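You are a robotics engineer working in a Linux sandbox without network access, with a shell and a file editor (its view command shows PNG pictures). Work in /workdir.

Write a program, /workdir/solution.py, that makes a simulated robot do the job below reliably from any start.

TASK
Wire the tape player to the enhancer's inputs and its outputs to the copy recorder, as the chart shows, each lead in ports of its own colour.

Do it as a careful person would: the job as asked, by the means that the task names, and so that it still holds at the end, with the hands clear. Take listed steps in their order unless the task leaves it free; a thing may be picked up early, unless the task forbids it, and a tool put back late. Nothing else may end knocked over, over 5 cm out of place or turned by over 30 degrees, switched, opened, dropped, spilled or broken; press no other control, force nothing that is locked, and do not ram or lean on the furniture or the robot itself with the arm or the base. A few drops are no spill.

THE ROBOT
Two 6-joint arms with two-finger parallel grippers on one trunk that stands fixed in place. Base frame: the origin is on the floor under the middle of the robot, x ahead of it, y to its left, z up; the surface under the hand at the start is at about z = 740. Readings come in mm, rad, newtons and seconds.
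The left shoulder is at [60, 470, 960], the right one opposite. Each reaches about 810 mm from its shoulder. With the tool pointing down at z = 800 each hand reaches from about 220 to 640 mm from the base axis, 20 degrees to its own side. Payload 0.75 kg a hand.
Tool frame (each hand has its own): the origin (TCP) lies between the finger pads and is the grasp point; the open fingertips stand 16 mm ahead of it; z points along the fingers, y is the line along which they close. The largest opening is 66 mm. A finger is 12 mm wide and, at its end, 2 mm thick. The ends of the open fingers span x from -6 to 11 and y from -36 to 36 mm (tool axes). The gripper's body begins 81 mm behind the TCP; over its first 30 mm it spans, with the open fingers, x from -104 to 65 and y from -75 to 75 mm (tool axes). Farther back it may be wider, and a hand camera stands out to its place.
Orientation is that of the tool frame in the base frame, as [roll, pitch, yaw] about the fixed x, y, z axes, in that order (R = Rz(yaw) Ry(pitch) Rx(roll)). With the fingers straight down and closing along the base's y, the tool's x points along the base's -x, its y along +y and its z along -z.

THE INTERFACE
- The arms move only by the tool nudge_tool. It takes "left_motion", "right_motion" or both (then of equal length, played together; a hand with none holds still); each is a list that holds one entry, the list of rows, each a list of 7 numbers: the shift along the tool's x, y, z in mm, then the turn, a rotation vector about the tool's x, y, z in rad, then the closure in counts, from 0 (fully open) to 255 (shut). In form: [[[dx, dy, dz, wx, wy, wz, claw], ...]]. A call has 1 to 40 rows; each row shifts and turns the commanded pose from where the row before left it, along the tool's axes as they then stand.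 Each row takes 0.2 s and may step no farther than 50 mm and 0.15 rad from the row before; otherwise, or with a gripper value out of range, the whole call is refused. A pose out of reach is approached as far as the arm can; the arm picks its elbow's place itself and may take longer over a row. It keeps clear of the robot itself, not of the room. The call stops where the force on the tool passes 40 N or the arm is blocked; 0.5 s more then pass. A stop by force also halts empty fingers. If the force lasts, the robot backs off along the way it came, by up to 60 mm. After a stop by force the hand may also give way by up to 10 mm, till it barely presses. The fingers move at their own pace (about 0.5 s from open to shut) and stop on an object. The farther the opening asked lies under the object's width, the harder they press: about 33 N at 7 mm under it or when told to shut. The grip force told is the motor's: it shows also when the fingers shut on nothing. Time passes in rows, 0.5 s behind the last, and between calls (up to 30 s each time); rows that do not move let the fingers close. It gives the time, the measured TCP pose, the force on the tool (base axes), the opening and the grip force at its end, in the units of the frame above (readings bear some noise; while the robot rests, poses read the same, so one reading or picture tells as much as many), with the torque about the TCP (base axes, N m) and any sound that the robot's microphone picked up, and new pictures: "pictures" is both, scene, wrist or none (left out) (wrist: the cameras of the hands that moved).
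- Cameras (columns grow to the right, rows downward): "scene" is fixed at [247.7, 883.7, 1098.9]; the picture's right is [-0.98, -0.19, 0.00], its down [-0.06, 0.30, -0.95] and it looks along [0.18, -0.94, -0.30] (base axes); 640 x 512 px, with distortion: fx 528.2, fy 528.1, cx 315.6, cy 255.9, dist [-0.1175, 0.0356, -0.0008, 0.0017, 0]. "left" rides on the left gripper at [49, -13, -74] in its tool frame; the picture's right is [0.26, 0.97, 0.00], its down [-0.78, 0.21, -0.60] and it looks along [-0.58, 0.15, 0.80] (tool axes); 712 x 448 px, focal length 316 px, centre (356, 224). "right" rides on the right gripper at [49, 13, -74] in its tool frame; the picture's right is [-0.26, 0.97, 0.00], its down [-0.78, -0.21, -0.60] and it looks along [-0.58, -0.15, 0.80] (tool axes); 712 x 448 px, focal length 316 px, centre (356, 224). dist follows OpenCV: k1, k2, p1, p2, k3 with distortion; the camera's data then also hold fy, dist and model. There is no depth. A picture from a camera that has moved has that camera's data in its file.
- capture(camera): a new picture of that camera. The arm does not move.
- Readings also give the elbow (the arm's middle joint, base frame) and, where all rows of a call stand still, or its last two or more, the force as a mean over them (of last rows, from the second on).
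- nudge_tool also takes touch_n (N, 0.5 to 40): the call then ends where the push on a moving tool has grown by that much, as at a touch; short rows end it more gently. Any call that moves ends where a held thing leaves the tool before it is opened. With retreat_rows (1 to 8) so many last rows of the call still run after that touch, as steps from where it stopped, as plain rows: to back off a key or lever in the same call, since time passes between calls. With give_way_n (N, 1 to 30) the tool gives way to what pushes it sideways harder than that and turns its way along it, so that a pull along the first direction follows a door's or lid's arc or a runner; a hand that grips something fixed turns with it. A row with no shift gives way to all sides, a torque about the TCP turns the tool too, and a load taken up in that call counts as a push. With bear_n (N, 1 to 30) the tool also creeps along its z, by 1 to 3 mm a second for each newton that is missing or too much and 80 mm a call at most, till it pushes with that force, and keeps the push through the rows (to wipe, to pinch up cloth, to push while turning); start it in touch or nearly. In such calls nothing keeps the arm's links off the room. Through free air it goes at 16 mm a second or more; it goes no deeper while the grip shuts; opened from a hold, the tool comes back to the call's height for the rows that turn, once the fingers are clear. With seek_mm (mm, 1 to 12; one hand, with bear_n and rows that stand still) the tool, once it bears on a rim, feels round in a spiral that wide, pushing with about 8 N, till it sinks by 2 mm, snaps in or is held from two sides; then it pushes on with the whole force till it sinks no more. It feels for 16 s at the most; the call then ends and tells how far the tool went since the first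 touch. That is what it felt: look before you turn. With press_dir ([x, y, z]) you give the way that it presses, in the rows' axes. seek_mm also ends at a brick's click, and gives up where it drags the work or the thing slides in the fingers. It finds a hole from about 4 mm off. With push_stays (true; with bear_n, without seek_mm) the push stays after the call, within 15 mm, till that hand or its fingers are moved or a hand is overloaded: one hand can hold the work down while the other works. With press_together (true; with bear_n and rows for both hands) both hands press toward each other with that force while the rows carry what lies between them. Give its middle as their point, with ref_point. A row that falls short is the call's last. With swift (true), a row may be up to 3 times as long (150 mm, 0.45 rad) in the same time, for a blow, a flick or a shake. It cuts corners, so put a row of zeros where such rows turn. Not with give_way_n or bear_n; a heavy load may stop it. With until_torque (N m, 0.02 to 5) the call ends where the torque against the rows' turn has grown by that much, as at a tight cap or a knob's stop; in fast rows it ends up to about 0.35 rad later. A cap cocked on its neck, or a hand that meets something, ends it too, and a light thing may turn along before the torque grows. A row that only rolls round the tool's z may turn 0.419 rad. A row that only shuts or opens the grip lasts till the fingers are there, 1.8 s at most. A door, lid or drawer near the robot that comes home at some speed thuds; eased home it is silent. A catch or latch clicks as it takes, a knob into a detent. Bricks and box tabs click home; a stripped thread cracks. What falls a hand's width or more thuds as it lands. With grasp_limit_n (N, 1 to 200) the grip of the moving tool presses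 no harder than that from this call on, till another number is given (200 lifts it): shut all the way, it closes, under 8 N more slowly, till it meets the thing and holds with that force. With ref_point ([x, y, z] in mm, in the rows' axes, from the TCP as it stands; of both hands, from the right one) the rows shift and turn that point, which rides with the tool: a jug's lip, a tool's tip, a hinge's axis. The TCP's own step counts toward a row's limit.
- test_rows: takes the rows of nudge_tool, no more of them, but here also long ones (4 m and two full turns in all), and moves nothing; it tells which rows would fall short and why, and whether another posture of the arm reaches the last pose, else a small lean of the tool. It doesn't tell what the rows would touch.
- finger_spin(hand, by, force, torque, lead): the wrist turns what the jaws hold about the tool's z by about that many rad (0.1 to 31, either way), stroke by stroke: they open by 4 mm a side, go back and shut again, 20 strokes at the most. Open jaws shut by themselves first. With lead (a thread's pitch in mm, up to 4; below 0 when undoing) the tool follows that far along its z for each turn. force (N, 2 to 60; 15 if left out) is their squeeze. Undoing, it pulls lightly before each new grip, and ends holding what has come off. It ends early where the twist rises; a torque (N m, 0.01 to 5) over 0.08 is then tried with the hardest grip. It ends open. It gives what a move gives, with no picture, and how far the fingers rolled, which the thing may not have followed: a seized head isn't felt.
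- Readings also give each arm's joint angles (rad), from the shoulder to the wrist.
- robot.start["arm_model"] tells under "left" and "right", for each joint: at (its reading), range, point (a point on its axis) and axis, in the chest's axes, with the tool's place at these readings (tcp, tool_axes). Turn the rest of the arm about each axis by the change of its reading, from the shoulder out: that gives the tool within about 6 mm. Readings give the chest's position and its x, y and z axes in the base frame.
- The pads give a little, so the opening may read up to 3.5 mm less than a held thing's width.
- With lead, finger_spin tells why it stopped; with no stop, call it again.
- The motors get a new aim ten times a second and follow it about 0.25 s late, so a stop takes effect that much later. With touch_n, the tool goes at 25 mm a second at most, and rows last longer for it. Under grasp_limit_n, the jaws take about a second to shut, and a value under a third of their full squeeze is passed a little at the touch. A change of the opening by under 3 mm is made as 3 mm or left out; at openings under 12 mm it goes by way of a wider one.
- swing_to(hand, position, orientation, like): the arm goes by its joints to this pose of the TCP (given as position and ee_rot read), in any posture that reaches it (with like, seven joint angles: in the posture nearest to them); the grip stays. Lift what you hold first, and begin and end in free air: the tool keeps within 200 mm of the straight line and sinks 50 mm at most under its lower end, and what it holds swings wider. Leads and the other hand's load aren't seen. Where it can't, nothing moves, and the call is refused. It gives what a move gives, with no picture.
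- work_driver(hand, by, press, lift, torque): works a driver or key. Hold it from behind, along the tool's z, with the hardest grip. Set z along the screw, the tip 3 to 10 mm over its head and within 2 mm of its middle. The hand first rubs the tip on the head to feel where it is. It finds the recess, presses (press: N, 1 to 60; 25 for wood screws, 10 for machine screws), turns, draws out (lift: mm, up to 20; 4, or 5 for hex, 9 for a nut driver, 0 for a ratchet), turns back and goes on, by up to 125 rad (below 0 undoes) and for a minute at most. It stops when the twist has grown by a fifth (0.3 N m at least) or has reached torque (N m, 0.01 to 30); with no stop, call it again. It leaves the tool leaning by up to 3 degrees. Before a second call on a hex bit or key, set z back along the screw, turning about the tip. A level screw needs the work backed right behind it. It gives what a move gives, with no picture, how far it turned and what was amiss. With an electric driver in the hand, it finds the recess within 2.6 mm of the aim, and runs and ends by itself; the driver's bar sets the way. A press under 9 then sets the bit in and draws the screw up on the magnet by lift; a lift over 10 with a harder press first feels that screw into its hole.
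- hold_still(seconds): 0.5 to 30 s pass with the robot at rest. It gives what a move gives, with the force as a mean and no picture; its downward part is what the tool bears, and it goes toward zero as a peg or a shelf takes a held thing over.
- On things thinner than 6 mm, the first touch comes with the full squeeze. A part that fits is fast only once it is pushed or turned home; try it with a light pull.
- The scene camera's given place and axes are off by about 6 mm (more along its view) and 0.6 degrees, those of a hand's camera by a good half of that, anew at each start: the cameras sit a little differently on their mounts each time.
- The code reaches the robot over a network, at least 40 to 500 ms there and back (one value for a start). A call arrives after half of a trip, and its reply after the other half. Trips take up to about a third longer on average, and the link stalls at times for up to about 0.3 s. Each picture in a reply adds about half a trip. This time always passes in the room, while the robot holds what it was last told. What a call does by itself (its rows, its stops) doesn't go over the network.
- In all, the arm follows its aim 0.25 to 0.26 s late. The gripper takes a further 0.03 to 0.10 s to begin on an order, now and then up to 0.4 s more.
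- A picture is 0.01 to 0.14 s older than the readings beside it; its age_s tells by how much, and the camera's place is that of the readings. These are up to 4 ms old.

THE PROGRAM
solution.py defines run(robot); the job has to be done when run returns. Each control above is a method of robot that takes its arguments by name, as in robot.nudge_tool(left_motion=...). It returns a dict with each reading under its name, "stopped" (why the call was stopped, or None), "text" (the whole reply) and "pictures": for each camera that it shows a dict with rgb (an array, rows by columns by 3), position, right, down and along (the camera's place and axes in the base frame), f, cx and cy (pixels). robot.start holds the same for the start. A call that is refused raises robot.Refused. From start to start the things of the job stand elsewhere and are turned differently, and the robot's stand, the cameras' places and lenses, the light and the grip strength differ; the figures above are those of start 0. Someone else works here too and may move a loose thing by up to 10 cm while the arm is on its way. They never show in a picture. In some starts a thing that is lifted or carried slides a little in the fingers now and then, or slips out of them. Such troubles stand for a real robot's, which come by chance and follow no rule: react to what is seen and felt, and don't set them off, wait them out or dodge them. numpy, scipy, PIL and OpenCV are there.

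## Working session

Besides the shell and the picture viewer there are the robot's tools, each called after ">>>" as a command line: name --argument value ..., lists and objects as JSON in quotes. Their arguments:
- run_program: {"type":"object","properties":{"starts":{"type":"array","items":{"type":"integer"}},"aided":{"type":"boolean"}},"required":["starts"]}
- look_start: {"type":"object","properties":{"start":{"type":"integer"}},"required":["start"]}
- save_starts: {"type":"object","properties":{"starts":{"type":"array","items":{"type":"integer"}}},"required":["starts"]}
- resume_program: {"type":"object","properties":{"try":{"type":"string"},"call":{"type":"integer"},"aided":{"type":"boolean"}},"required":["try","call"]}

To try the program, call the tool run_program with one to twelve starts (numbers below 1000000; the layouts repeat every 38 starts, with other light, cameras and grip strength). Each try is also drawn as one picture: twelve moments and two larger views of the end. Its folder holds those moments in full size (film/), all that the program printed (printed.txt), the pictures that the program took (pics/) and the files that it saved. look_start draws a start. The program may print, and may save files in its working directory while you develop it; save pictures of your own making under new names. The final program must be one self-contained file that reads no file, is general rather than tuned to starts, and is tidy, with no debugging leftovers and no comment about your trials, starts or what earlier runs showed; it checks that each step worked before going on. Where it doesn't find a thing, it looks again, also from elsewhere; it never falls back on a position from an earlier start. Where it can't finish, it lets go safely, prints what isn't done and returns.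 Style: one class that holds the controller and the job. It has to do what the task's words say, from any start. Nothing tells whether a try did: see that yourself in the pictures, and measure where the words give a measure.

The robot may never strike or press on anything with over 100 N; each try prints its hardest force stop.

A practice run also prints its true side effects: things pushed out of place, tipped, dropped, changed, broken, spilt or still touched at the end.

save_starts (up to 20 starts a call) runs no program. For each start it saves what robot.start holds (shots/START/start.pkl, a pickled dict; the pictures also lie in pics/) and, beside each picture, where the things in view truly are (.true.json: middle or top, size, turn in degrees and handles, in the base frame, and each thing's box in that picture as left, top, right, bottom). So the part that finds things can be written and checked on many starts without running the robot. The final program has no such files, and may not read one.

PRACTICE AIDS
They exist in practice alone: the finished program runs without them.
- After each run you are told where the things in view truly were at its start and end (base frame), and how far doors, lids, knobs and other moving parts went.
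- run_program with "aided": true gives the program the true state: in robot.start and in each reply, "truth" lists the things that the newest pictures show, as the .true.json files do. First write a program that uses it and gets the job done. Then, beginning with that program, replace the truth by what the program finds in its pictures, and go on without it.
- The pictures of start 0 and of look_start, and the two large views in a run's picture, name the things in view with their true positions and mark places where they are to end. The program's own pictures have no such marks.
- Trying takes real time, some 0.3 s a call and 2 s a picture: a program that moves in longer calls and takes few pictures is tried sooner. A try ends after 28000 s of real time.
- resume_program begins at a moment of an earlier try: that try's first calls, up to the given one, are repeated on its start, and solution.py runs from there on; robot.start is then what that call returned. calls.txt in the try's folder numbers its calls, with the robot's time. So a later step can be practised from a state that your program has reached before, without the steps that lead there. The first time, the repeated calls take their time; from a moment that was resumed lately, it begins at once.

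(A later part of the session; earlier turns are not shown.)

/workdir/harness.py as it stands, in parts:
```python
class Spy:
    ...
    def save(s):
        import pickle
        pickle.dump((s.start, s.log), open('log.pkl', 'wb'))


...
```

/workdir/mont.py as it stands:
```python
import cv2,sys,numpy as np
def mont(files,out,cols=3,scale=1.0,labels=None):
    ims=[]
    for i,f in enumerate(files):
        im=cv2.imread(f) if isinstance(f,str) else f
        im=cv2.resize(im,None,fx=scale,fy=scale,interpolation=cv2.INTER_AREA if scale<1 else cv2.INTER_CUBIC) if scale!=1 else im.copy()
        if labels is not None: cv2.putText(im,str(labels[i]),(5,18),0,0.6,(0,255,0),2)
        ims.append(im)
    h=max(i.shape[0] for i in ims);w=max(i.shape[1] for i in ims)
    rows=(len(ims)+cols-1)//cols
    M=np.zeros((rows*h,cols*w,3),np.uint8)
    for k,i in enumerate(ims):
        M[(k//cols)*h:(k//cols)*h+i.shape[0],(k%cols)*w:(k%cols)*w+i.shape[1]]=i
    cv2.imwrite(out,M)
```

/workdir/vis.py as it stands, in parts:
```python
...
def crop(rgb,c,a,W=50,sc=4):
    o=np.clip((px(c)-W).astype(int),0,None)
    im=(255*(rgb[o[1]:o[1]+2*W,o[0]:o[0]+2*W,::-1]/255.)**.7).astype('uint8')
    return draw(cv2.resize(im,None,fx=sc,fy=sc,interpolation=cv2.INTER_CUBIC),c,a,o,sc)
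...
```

>>> run_program --starts '[150,151,152,153,154,155,156,157,158,159,160,161]'

```text
start 150: the program ran to its end; ended at 962 s after 589 calls; force stops 0; side effects: none; picture: runs/057_start150/film.png
truly, at the start (base frame, mm): red lead middle [337.0, 246.0, 742.0]; red plug middle [319.0, 419.0, 746.0], turned 170.0 degrees; red plug middle [340.0, 71.0, 746.0], turned 172.0 degrees; yellow lead middle [405.0, 236.0, 744.0]; yellow plug middle [388.0, 409.0, 746.0], turned 152.0 degrees; yellow plug middle [383.0, 58.0, 746.0], turned 171.0 degrees; white lead middle [434.0, 162.0, 743.0]; white plug middle [427.0, 342.0, 747.0], turned -101.0 degrees; white plug middle [430.0, -20.0, 746.0], turned 171.0 degrees; white lead middle [320.0, -272.0, 742.0]; white plug middle [304.0, -98.0, 746.0], turned 14.0 degrees; white plug middle [323.0, -445.0, 746.0], turned 15.0 degrees; red lead middle [392.0, -230.0, 742.0]; red plug middle [364.0, -58.0, 746.0], turned 20.0 degrees; red plug middle [408.0, -403.0, 746.0], turned 19.0 degrees; yellow lead middle [480.0, -191.0, 742.0]
truly, at the end (base frame, mm): red lead middle [528.0, 102.0, 815.0]; red plug middle [526.0, 221.0, 790.0], turned 92.0 degrees; red plug middle [583.0, -10.0, 801.0], turned 171.0 degrees; yellow lead middle [525.0, 169.0, 804.0]; yellow plug middle [521.0, 311.0, 790.0], turned 93.0 degrees; yellow plug middle [583.0, 35.0, 801.0], turned 168.0 degrees; white lead middle [532.0, 164.0, 813.0]; white plug middle [523.0, 266.0, 790.0], turned 93.0 degrees; white plug middle [583.0, 80.0, 801.0], turned 179.0 degrees; white lead middle [523.0, -270.0, 815.0]; white plug middle [583.0, -160.0, 801.0], turned -3.0 degrees; white plug middle [516.0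, -387.0, 790.0], turned 88.0 degrees; red lead middle [523.0, -207.0, 812.0]; red plug middle [583.0, -115.0, 801.0], turned -6.0 degrees; red plug middle [520.0, -297.0, 790.0], turned 88.0 degrees; yellow lead middle [521.0, -203.0, 810.0]

start 151: the program ran to its end; ended at 946 s after 569 calls; force stops 0; side effects: none; picture: runs/057_start151/film.png
truly, at the start (base frame, mm): red lead middle [337.0, 175.0, 743.0]; red plug middle [316.0, 347.0, 746.0], turned 173.0 degrees; red plug middle [343.0, 0.0, 746.0], turned 174.0 degrees; yellow lead middle [307.0, 83.0, 743.0]; yellow plug middle [295.0, 255.0, 746.0], turned 167.0 degrees; yellow plug middle [304.0, -92.0, 746.0], turned 168.0 degrees; white lead middle [407.0, 149.0, 742.0]; white plug middle [374.0, 319.0, 746.0], turned 169.0 degrees; white plug middle [423.0, -26.0, 746.0], turned 179.0 degrees; white lead middle [324.0, -333.0, 742.0]; white plug middle [353.0, -161.0, 746.0], turned 0.0 degrees; white plug middle [282.0, -502.0, 746.0], turned 1.0 degrees; red lead middle [418.0, -325.0, 742.0]; red plug middle [422.0, -150.0, 746.0], turned 9.0 degrees; red plug middle [401.0, -498.0, 746.0], turned 9.0 degrees; yellow lead middle [495.0, -351.0, 742.0]
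truly, at the end (base frame, mm): red lead middle [529.0, 63.0, 820.0]; red plug middle [587.0, -51.0, 801.0], turned -92.0 degrees; yellow lead middle [525.0, 122.0, 801.0]; yellow plug middle [588.0, -6.0, 801.0], turned 178.0 degrees; white lead middle [540.0, 117.0, 813.0]; white plug middle [590.0, 39.0, 801.0], turned -180.0 degrees; white lead middle [521.0, -315.0, 810.0]; white plug middle [584.0, -201.0, 801.0], turned -16.0 degrees; white plug middle [536.0, -435.0, 790.0], turned 90.0 degrees; red lead middle [534.0, -254.0, 811.0]; red plug middle [585.0, -156.0, 801.0], turned -11.0 degrees; red plug middle [537.0, -345.0, 790.0], turned 90.0 degrees; yellow lead middle [533.0, -247.0, 808.0]; yellow plug middle [586.0, -111.0, 801.0], turned -2.0 degrees; yellow plug middle [537.0, -390.0, 790.0], turned 90.0 degrees; copy recorder middle [658.0, -390.0, 792.0], turned -90.0 degrees

start 152: the program ran to its end; ended at 1106 s after 650 calls; force stops 0; side effects: none; picture: runs/057_start152/film.png
truly, at the start (base frame, mm): red lead middle [351.0, 226.0, 742.0]; red plug middle [350.0, 399.0, 746.0], turned 165.0 degrees; red plug middle [337.0, 52.0, 746.0], turned 166.0 degrees; yellow lead middle [467.0, 239.0, 743.0]; yellow plug middle [502.0, 406.0, 746.0], turned 169.0 degrees; yellow plug middle [416.0, 72.0, 746.0], turned 177.0 degrees; white lead middle [462.0, 213.0, 743.0]; white plug middle [431.0, 380.0, 746.0], turned -1.0 degrees; white plug middle [495.0, 40.0, 746.0], turned -177.0 degrees; white lead middle [324.0, -284.0, 742.0]; white plug middle [321.0, -110.0, 746.0], turned 11.0 degrees; white plug middle [314.0, -458.0, 746.0], turned 11.0 degrees; red lead middle [390.0, -225.0, 743.0]; red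 plug middle [399.0, -50.0, 746.0], turned 7.0 degrees; red plug middle [368.0, -397.0, 746.0], turned -7.0 degrees; yellow lead middle [464.0, -177.0, 742.0]
truly, at the end (base frame, mm): red lead middle [522.0, 98.0, 813.0]; red plug middle [537.0, 215.0, 790.0], turned 90.0 degrees; red plug middle [561.0, -15.0, 801.0], turned 170.0 degrees; yellow lead middle [518.0, 167.0, 807.0]; yellow plug middle [536.0, 305.0, 790.0], turned 89.0 degrees; yellow plug middle [561.0, 30.0, 801.0], turned 171.0 degrees; white lead middle [535.0, 159.0, 812.0]; white plug middle [537.0, 260.0, 790.0], turned 90.0 degrees; white plug middle [562.0, 75.0, 801.0], turned 174.0 degrees; white lead middle [510.0, -273.0, 816.0]; white plug middle [560.0, -165.0, 801.0], turned -7.0 degrees; white plug middle [514.0, -388.0, 790.0], turned 88.0 degrees; red lead middle [512.0, -209.0, 810.0]; red plug middle [560.0, -120.0, 801.0], turned -12.0 degrees; red plug middle [517.0, -298.0, 790.0], turned 88.0 degrees; yellow lead middle [508.0, -206.0, 807.0]

start 153: the program ran to its end; ended at 1065 s after 602 calls; force stops 0; side effects: none; picture: runs/057_start153/film.png
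truly, at the start (base frame, mm): red lead middle [335.0, 204.0, 744.0]; red plug middle [324.0, 377.0, 746.0], turned 169.0 degrees; red plug middle [334.0, 29.0, 746.0], turned 134.0 degrees; yellow lead middle [406.0, 146.0, 743.0]; yellow plug middle [379.0, 315.0, 747.0], turned -171.0 degrees; yellow plug middle [421.0, -30.0, 746.0], turned 176.0 degrees; white lead middle [474.0, 170.0, 742.0]; white plug middle [459.0, 343.0, 746.0], turned 161.0 degrees; white plug middle [472.0, -5.0, 746.0], turned 173.0 degrees; white lead middle [347.0, -313.0, 742.0]; white plug middle [335.0, -138.0, 746.0], turned 13.0 degrees; white plug middle [346.0, -486.0, 746.0], turned 14.0 degrees; red lead middle [400.0, -315.0, 742.0]; red plug middle [376.0, -142.0, 746.0], turned 18.0 degrees; red plug middle [412.0, -489.0, 746.0], turned 18.0 degrees; yellow lead middle [487.0, -335.0, 742.0]
truly, at the end (base frame, mm): red lead middle [526.0, 28.0, 799.0]; red plug middle [530.0, 159.0, 790.0], turned 95.0 degrees; red plug middle [579.0, -73.0, 801.0], turned -117.0 degrees; yellow lead middle [516.0, 105.0, 799.0]; yellow plug middle [523.0, 248.0, 790.0], turned 94.0 degrees; yellow plug middle [572.0, -28.0, 801.0], turned 171.0 degrees; white lead middle [526.0, 98.0, 817.0]; white plug middle [527.0, 204.0, 790.0], turned 92.0 degrees; white plug middle [565.0, 16.0, 801.0], turned 173.0 degrees; white lead middle [537.0, -326.0, 813.0]; white plug middle [602.0, -221.0, 801.0], turned -5.0 degrees; white plug middle [529.0, -439.0, 790.0], turned 89.0 degrees; red lead middle [534.0, -265.0, 809.0]; red plug middle [595.0, -177.0, 801.0], turned -2.0 degrees; red plug middle [531.0, -350.0, 790.0], turned 90.0 degrees; yellow lead middle [529.0, -262.0,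 808.0]

start 154: the program ran to its end; ended at 1135 s after 662 calls; force stops 0; side effects: none; picture: runs/057_start154/film.png
truly, at the start (base frame, mm): red lead middle [286.0, 350.0, 742.0]; red plug middle [276.0, 523.0, 746.0], turned 168.0 degrees; red plug middle [282.0, 175.0, 746.0], turned 169.0 degrees; yellow lead middle [408.0, 286.0, 744.0]; yellow plug middle [357.0, 451.0, 746.0], turned -167.0 degrees; yellow plug middle [443.0, 114.0, 746.0], turned 178.0 degrees; white lead middle [470.0, 356.0, 743.0]; white plug middle [464.0, 528.0, 746.0], turned 158.0 degrees; white plug middle [459.0, 180.0, 746.0], turned 172.0 degrees; white lead middle [302.0, -145.0, 742.0]; white plug middle [286.0, 29.0, 746.0], turned 15.0 degrees; white plug middle [303.0, -319.0, 746.0], turned 15.0 degrees; red lead middle [342.0, -89.0, 745.0]; red plug middle [239.0, 74.0, 746.0], turned 27.0 degrees; red plug middle [351.0, -256.0, 746.0], turned 21.0 degrees; yellow lead middle [372.0, -95.0, 742.0]
truly, at the end (base frame, mm): red lead middle [488.0, 201.0, 815.0]; red plug middle [477.0, 313.0, 790.0], turned 90.0 degrees; red plug middle [549.0, 94.0, 801.0], turned 178.0 degrees; yellow lead middle [471.0, 277.0, 803.0]; yellow plug middle [475.0, 403.0, 790.0], turned 91.0 degrees; yellow plug middle [548.0, 139.0, 803.0], turned -37.0 degrees; white lead middle [486.0, 276.0, 802.0]; white plug middle [477.0, 358.0, 790.0], turned 92.0 degrees; white plug middle [546.0, 184.0, 801.0], turned 180.0 degrees; white lead middle [483.0, -160.0, 815.0]; white plug middle [554.0, -56.0, 801.0], turned -6.0 degrees; white plug middle [470.0, -274.0, 790.0], turned 86.0 degrees; red lead middle [501.0, -90.0, 802.0]; red plug middle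 [553.0, -11.0, 801.0], turned 3.0 degrees; red plug middle [476.0, -185.0, 790.0], turned 87.0 degrees; yellow lead middle [482.0, -93.0, 815.0]

start 155: the program ran to its end; ended at 1100 s after 640 calls; force stops 0; side effects: none; picture: runs/057_start155/film.png
truly, at the start (base frame, mm): red lead middle [301.0, 164.0, 742.0]; red plug middle [294.0, 337.0, 746.0], turned 167.0 degrees; red plug middle [293.0, -11.0, 746.0], turned 168.0 degrees; yellow lead middle [407.0, 105.0, 742.0]; yellow plug middle [409.0, 278.0, 746.0], turned 161.0 degrees; yellow plug middle [389.0, -69.0, 746.0], turned 166.0 degrees; white lead middle [490.0, 145.0, 742.0]; white plug middle [497.0, 326.0, 746.0], turned 154.0 degrees; white plug middle [467.0, -21.0, 746.0], turned 169.0 degrees; white lead middle [355.0, -269.0, 744.0]; white plug middle [357.0, -93.0, 746.0], turned 168.0 degrees; white plug middle [324.0, -437.0, 746.0], turned 169.0 degrees; red lead middle [350.0, -267.0, 743.0]; red plug middle [314.0, -87.0, 746.0], turned 19.0 degrees; red plug middle [404.0, -440.0, 746.0], turned 36.0 degrees; yellow lead middle [428.0, -302.0, 742.0]
truly, at the end (base frame, mm): red lead middle [515.0, 49.0, 814.0]; red plug middle [537.0, 165.0, 790.0], turned 89.0 degrees; red plug middle [548.0, -64.0, 801.0], turned 160.0 degrees; yellow lead middle [509.0, 116.0, 808.0]; yellow plug middle [537.0, 255.0, 790.0], turned 90.0 degrees; yellow plug middle [545.0, -20.0, 801.0], turned 177.0 degrees; white lead middle [525.0, 93.0, 813.0]; white plug middle [537.0, 210.0, 790.0], turned 88.0 degrees; white plug middle [541.0, 25.0, 801.0], turned 176.0 degrees; white lead middle [502.0, -316.0, 803.0]; white plug middle [560.0, -214.0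, 801.0], turned -13.0 degrees; white plug middle [537.0, -435.0, 790.0], turned 90.0 degrees; red lead middle [519.0, -263.0, 810.0]; red plug middle [556.0, -169.0, 801.0], turned -6.0 degrees; yellow lead middle [516.0, -259.0, 808.0]; yellow plug middle [553.0, -125.0, 801.0], turned -3.0 degrees

start 156: the program ran to its end; ended at 1216 s after 675 calls; force stops 0; side effects: none; picture: runs/057_start156/film.png
truly, at the start (base frame, mm): red lead middle [244.0, 311.0, 742.0]; red plug middle [256.0, 484.0, 746.0], turned 161.0 degrees; red plug middle [217.0, 138.0, 746.0], turned 162.0 degrees; yellow lead middle [307.0, 254.0, 742.0]; yellow plug middle [316.0, 426.0, 746.0], turned 159.0 degrees; yellow plug middle [282.0, 80.0, 746.0], turned 164.0 degrees; white lead middle [416.0, 305.0, 742.0]; white plug middle [416.0, 478.0, 746.0], turned 159.0 degrees; white plug middle [398.0, 131.0, 746.0], turned 169.0 degrees; white lead middle [212.0, -218.0, 742.0]; white plug middle [209.0, -41.0, 746.0], turned 115.0 degrees; red lead middle [281.0, -167.0, 743.0]; red plug middle [284.0, 5.0, 746.0], turned 13.0 degrees; red plug middle [250.0, -336.0, 746.0], turned -11.0 degrees; yellow lead middle [368.0, -191.0, 742.0]; yellow plug middle [362.0, -17.0, 746.0], turned 14.0 degrees
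truly, at the end (base frame, mm): red lead middle [430.0, 151.0, 815.0]; red plug middle [483.0, 40.0, 801.0], turned -172.0 degrees; yellow lead middle [429.0, 218.0, 805.0]; yellow plug middle [434.0, 352.0, 790.0], turned 86.0 degrees; yellow plug middle [483.0, 85.0, 801.0], turned -180.0 degrees; white lead middle [437.0, 212.0, 811.0]; white plug middle [432.0, 307.0, 790.0], turned 87.0 degrees; white plug middle [483.0, 130.0, 801.0], turned -177.0 degrees; white lead middle [412.0, -209.0, 810.0]; white plug middle [483.0, -110.0, 801.0], turned 18.0 degrees; white plug middle [428.0, -326.0, 790.0], turned 91.0 degrees; red lead middle [426.0, -152.0, 808.0]; red plug middle [426.0, -236.0, 790.0], turned 93.0 degrees; yellow lead middle [425.0, -165.0, 809.0]; yellow plug middle [427.0, -282.0, 790.0], turned 92.0 degrees; copy recorder middle [548.0, -279.0, 792.0], turned -89.0 degrees

start 157: the program ran to its end; ended at 1907 s after 991 calls; force stops 0; side effects: none; picture: runs/057_start157/film.png
truly, at the start (base frame, mm): red lead middle [237.0, 218.0, 742.0]; red plug middle [202.0, 388.0, 746.0], turned 176.0 degrees; red plug middle [260.0, 45.0, 746.0], turned 175.0 degrees; yellow lead middle [246.0, 187.0, 743.0]; yellow plug middle [296.0, 351.0, 746.0], turned 152.0 degrees; yellow plug middle [189.0, 20.0, 746.0], turned 47.0 degrees; white lead middle [344.0, 275.0, 742.0]; white plug middle [302.0, 443.0, 746.0], turned 172.0 degrees; white plug middle [369.0, 101.0, 746.0], turned -178.0 degrees; white lead middle [224.0, -207.0, 742.0]; white plug middle [232.0, -32.0, 746.0], turned 9.0 degrees; white plug middle [204.0, -379.0, 746.0], turned 8.0 degrees; red lead middle [304.0, -141.0, 742.0]; red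 plug middle [319.0, 33.0, 746.0], turned 6.0 degrees; red plug middle [275.0, -313.0, 746.0], turned 2.0 degrees; yellow lead middle [389.0, -206.0, 742.0]
truly, at the end (base frame, mm): red lead middle [344.0, 248.0, 777.0]; red plug middle [422.0, 262.0, 790.0], turned 93.0 degrees; red plug middle [429.0, 165.0, 753.0], turned -82.0 degrees; yellow lead middle [413.0, 212.0, 806.0]; yellow plug middle [416.0, 351.0, 790.0], turned 96.0 degrees; yellow plug middle [459.0, 75.0, 801.0], turned -179.0 degrees; white lead middle [416.0, 201.0, 796.0]; white plug middle [420.0, 307.0, 790.0], turned 95.0 degrees; white plug middle [460.0, 120.0, 801.0], turned -176.0 degrees; white lead middle [406.0, -223.0, 801.0]; white plug middle [455.0, -120.0, 801.0], turned 12.0 degrees; white plug middle [423.0, -333.0, 790.0], turned 88.0 degrees; red lead middle [418.0, -164.0, 811.0]; red plug middle [456.0, -75.0, 801.0], turned -4.0 degrees; red plug middle [425.0, -243.0, 790.0], turned 90.0 degrees; yellow lead middle [411.0, -158.0, 806.0]
Not done: the red port of the enhancer's inputs is empty.

start 158: the program ran to its end; ended at 1132 s after 681 calls; force stops 0; side effects: none; picture: runs/057_start158/film.png
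truly, at the start (base frame, mm): red lead middle [241.0, 237.0, 742.0]; red plug middle [226.0, 410.0, 746.0], turned 170.0 degrees; red plug middle [243.0, 62.0, 746.0], turned 171.0 degrees; yellow lead middle [337.0, 306.0, 742.0]; yellow plug middle [339.0, 479.0, 746.0], turned 161.0 degrees; yellow plug middle [320.0, 132.0, 746.0], turned 166.0 degrees; white lead middle [397.0, 266.0, 742.0]; white plug middle [400.0, 439.0, 746.0], turned 158.0 degrees; white plug middle [377.0, 92.0, 746.0], turned 168.0 degrees; white lead middle [268.0, -205.0, 744.0]; white plug middle [271.0, -36.0, 746.0], turned -6.0 degrees; white plug middle [271.0, -376.0, 746.0], turned 7.0 degrees; red lead middle [324.0, -139.0, 743.0]; red plug middle [313.0, 29.0, 746.0], turned 26.0 degrees; red plug middle [333.0, -303.0, 747.0], turned 9.0 degrees; yellow lead middle [406.0, -163.0, 742.0]
truly, at the end (base frame, mm): red lead middle [473.0, 209.0, 819.0]; red plug middle [487.0, 315.0, 790.0], turned 90.0 degrees; red plug middle [512.0, 96.0, 801.0], turned -112.0 degrees; yellow lead middle [470.0, 271.0, 802.0]; yellow plug middle [487.0, 405.0, 790.0], turned 90.0 degrees; yellow plug middle [518.0, 141.0, 801.0], turned -174.0 degrees; white lead middle [490.0, 271.0, 807.0]; white plug middle [486.0, 360.0, 790.0], turned 90.0 degrees; white plug middle [524.0, 185.0, 801.0], turned -166.0 degrees; white lead middle [461.0, -165.0, 804.0]; white plug middle [494.0, -53.0, 801.0], turned 5.0 degrees; white plug middle [487.0, -285.0, 790.0], turned 90.0 degrees; red lead middle [469.0, -103.0, 805.0]; red plug middle [499.0, -8.0, 801.0], turned -6.0 degrees; red plug middle [487.0, -195.0, 790.0], turned 91.0 degrees; yellow lead middle [464.0, -102.0, 813.0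]

start 159: the program ran to its end; ended at 1600 s after 835 calls; force stops 0; side effects: none; picture: runs/057_start159/film.png
truly, at the start (base frame, mm): red lead middle [341.0, 278.0, 747.0]; red plug middle [392.0, 445.0, 746.0], turned 144.0 degrees; red plug middle [269.0, 119.0, 747.0], turned -156.0 degrees; yellow lead middle [325.0, 168.0, 742.0]; yellow plug middle [354.0, 338.0, 746.0], turned 77.0 degrees; yellow plug middle [281.0, -2.0, 746.0], turned 157.0 degrees; white lead middle [386.0, 151.0, 742.0]; white plug middle [389.0, 324.0, 746.0], turned 145.0 degrees; white plug middle [366.0, -23.0, 746.0], turned 167.0 degrees; white lead middle [270.0, -257.0, 742.0]; white plug middle [269.0, -82.0, 746.0], turned 9.0 degrees; white plug middle [257.0, -430.0, 746.0], turned 10.0 degrees; red lead middle [458.0, -201.0, 743.0]; red plug middle [447.0, -25.0, 746.0], turned 12.0 degrees; red plug middle [457.0, -378.0, 747.0], turned -134.0 degrees; yellow lead middle [442.0, -283.0, 743.0]
truly, at the end (base frame, mm): red lead middle [445.0, 100.0, 792.0]; red plug middle [474.0, 208.0, 790.0], turned -84.0 degrees; red plug middle [524.0, -5.0, 801.0], turned 3.0 degrees; yellow lead middle [468.0, 165.0, 802.0]; yellow plug middle [465.0, 298.0, 790.0], turned 96.0 degrees; yellow plug middle [526.0, 40.0, 801.0], turned 178.0 degrees; white lead middle [485.0, 158.0, 810.0]; white plug middle [470.0, 253.0, 790.0], turned 93.0 degrees; white plug middle [528.0, 84.0, 801.0], turned 158.0 degrees; white lead middle [466.0, -267.0, 807.0]; white plug middle [517.0, -155.0, 801.0], turned -6.0 degrees; white plug middle [480.0, -390.0, 790.0], turned 93.0 degrees; red lead middle [474.0, -208.0, 798.0]; red plug middle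 [519.0, -110.0, 801.0], turned -9.0 degrees; red plug middle [477.0, -300.0, 790.0], turned 92.0 degrees; yellow lead middle [476.0, -203.0, 804.0]

start 160: the program ran to its end; ended at 949 s after 578 calls; force stops 0; side effects: none; picture: runs/057_start160/film.png
truly, at the start (base frame, mm): red lead middle [263.0, 95.0, 742.0]; red plug middle [285.0, 267.0, 746.0], turned 157.0 degrees; red plug middle [227.0, -76.0, 746.0], turned 158.0 degrees; yellow lead middle [323.0, 159.0, 744.0]; yellow plug middle [338.0, 331.0, 746.0], turned 156.0 degrees; yellow plug middle [296.0, -14.0, 746.0], turned -6.0 degrees; white lead middle [463.0, 134.0, 742.0]; white plug middle [464.0, 310.0, 746.0], turned 109.0 degrees; white plug middle [461.0, -38.0, 746.0], turned 172.0 degrees; white lead middle [337.0, -170.0, 744.0]; white plug middle [369.0, 3.0, 746.0], turned -1.0 degrees; white plug middle [290.0, -339.0, 746.0], turned -14.0 degrees; red lead middle [312.0, -263.0, 743.0]; red plug middle [296.0, -90.0, 747.0], turned -1.0 degrees; red plug middle [316.0, -437.0, 746.0], turned 20.0 degrees; yellow lead middle [403.0, -269.0, 742.0]
truly, at the end (base frame, mm): red lead middle [479.0, 103.0, 818.0]; red plug middle [487.0, 215.0, 790.0], turned 89.0 degrees; red plug middle [528.0, -5.0, 801.0], turned 174.0 degrees; yellow lead middle [481.0, 172.0, 819.0]; yellow plug middle [487.0, 305.0, 790.0], turned 90.0 degrees; yellow plug middle [528.0, 40.0, 801.0], turned 178.0 degrees; white lead middle [487.0, 163.0, 814.0]; white plug middle [487.0, 260.0, 790.0], turned 89.0 degrees; white plug middle [528.0, 85.0, 801.0], turned 172.0 degrees; white lead middle [472.0, -268.0, 816.0]; white plug middle [526.0, -155.0, 801.0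], turned -19.0 degrees; white plug middle [474.0, -384.0, 790.0], turned 88.0 degrees; red lead middle [477.0, -205.0, 808.0]; red plug middle [527.0, -110.0, 801.0], turned -2.0 degrees; red plug middle [477.0, -295.0, 790.0], turned 89.0 degrees; yellow lead middle [473.0, -200.0, 806.0]

start 161: the program ran to its end; ended at 1217 s after 714 calls; force stops 0; side effects: none; picture: runs/057_start161/film.png
truly, at the start (base frame, mm): red lead middle [314.0, 21.0, 742.0]; red plug middle [321.0, 194.0, 746.0], turned 162.0 degrees; red plug middle [292.0, -152.0, 746.0], turned 164.0 degrees; yellow lead middle [449.0, 109.0, 744.0]; yellow plug middle [395.0, 273.0, 746.0], turned 100.0 degrees; yellow plug middle [515.0, -58.0, 746.0], turned -156.0 degrees; white lead middle [483.0, 126.0, 743.0]; white plug middle [506.0, 298.0, 746.0], turned 144.0 degrees; white plug middle [455.0, -44.0, 746.0], turned 165.0 degrees; white lead middle [350.0, -316.0, 742.0]; white plug middle [326.0, -143.0, 746.0], turned 20.0 degrees; white plug middle [361.0, -489.0, 746.0], turned 21.0 degrees; red lead middle [415.0, -226.0, 745.0]; red plug middle [397.0, -57.0, 746.0], turned 20.0 degrees; red plug middle [395.0, -389.0, 747.0], turned -32.0 degrees; yellow lead middle [460.0, -295.0, 742.0]
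truly, at the end (base frame, mm): red lead middle [536.0, 49.0, 808.0]; red plug middle [537.0, 165.0, 790.0], turned 88.0 degrees; red plug middle [583.0, -60.0, 801.0], turned 146.0 degrees; yellow lead middle [524.0, 121.0, 799.0]; yellow plug middle [537.0, 255.0, 790.0], turned 90.0 degrees; yellow plug middle [583.0, -15.0, 801.0], turned 163.0 degrees; white lead middle [529.0, 116.0, 801.0]; white plug middle [537.0, 210.0, 790.0], turned 90.0 degrees; white plug middle [583.0, 30.0, 801.0], turned 177.0 degrees; white lead middle [528.0, -324.0, 815.0]; white plug middle [583.0, -210.0, 801.0], turned -13.0 degrees; white plug middle [530.0, -440.0, 790.0], turned 95.0 degrees; red lead middle [523.0, -261.0, 814.0]; red plug middle [583.0, -165.0, 801.0], turned -7.0 degrees; red plug middle [523.0, -351.0, 790.0], turned 95.0 degrees; yellow lead middle [522.0, -255.0, 811.0]
```

```bash
cd /workdir; cmp solution.py old/final_v38.py && echo same; ls runs/057_start157 runs/057_start154; cat runs/057_start157/printed.txt; cat runs/057_start154/printed.txt; wc -l solution.py job.py
```

```text
same
runs/057_start154:
calls.txt
film
film.png
pics
printed.txt
solution.py

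runs/057_start157:
calls.txt
film
film.png
pics
printed.txt
solution.py
Not done: the red port of the enhancer's inputs is empty.
  1372 solution.py
  1406 job.py
  2778 total
```

View /workdir/runs/057_start157/film.png

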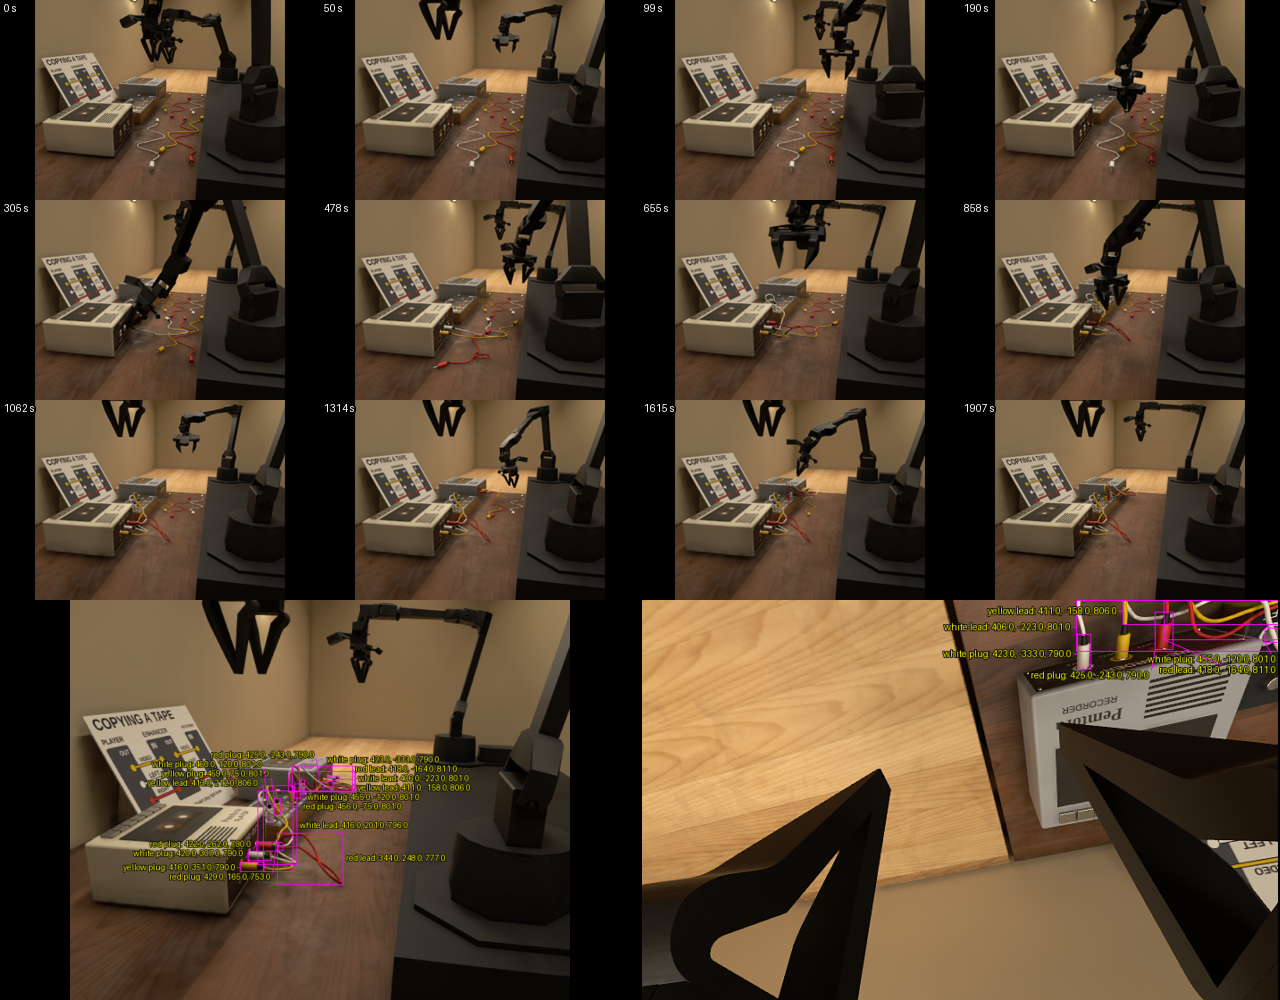

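View /workdir/runs/057_start154/film.png

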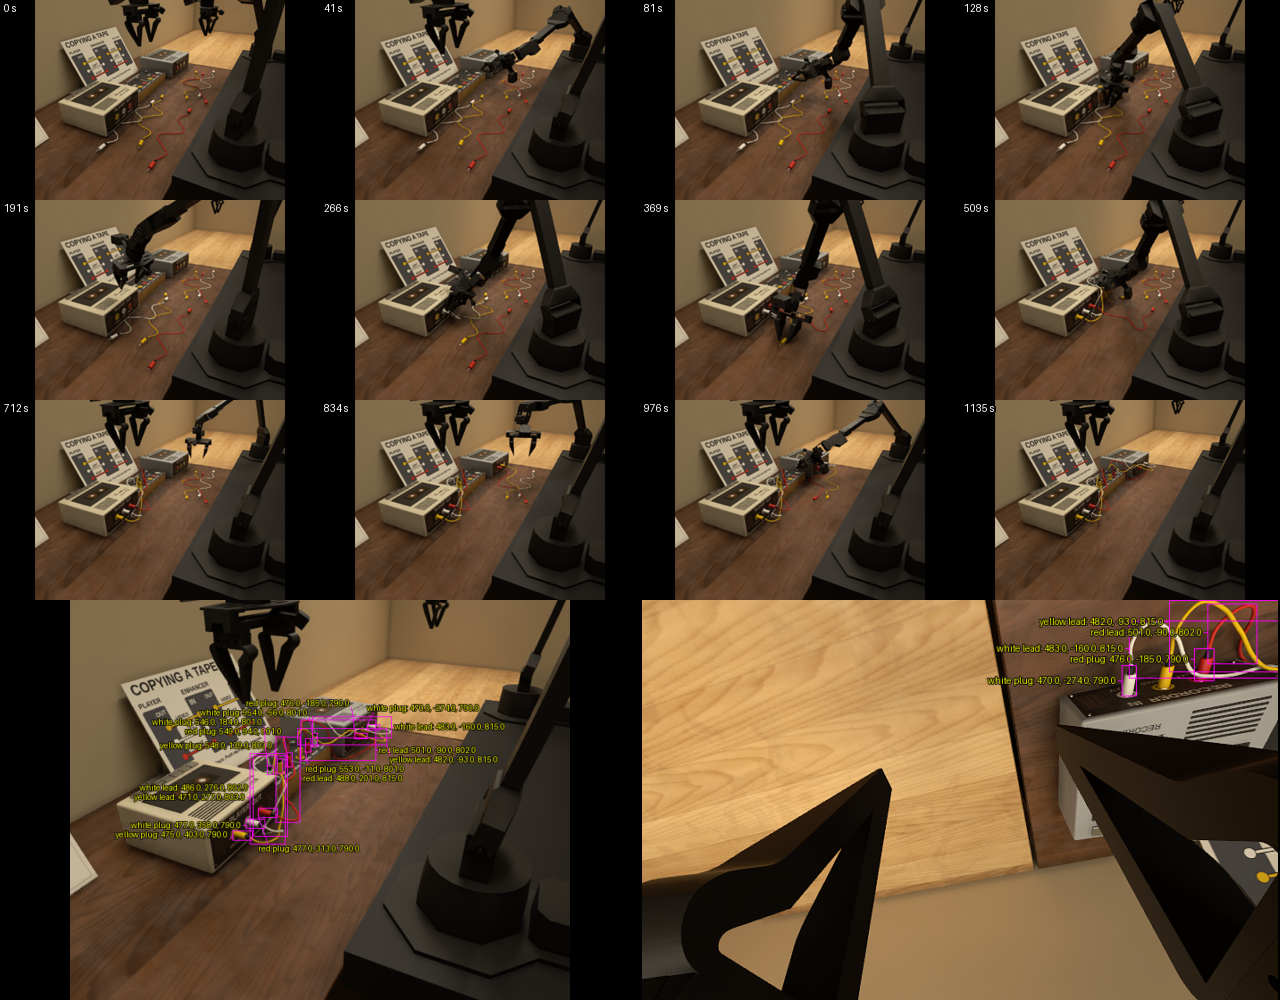

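```bash
cd /workdir; ls runs/057_start154/film | tail -5; python3 -c "
from PIL import Image
im=Image.open('runs/057_start154/film.png'); print(im.size)
im.crop((100,690,500,870)).resize((1600,720),Image.LANCZOS).save('v/z154.png')
"; cat vc.py; grep -n "capture\|sound\|click\|snap" runs/057_start154/calls.txt | head -5; wc -l runs/057_start154/calls.txt runs/057_start157/calls.txt; head -5 runs/057_start154/calls.txt | cut -c1-300
```

```text
07_509s.png
08_712s.png
09_834s.png
10_976s.png
11_1135s.png
(1280, 1000)
import sys,glob,cv2
from mont import mont
run=sys.argv[1]
F=sorted(glob.glob(f'runs/{run}/pics/*.png'),key=lambda f:int(f.split('/')[-1].split('_')[0]))
F=[f for f in F if int(f.split('/')[-1].split('_')[0])>0]
C=[int(l.split()[0]) for l in open(f'runs/{run}/calls.txt') if 'capture' in l]
assert len(F)==len(C),(len(F),len(C))
M=dict(zip(C,F))
ids=[int(a) for a in sys.argv[2].split(',')]
mont([(255*(cv2.imread(M[i])/255.)**.7).astype('uint8') for i in ids],'v/a.png',int(sys.argv[3]) if len(sys.argv)>3 else 3,float(sys.argv[4]) if len(sys.argv)>4 else 0.7,ids)
4:4 6.1 s capture
6:6 8.2 s capture
8:8 10.8 s capture
11:11 16.9 s capture
13:13 19.0 s capture
  662 runs/057_start154/calls.txt
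  991 runs/057_start157/calls.txt
 1653 total
1 1.2 s swing_to
2 3.3 s swing_to
3 6.0 s nudge_tool
4 6.1 s capture
5 8.1 s nudge_tool
```

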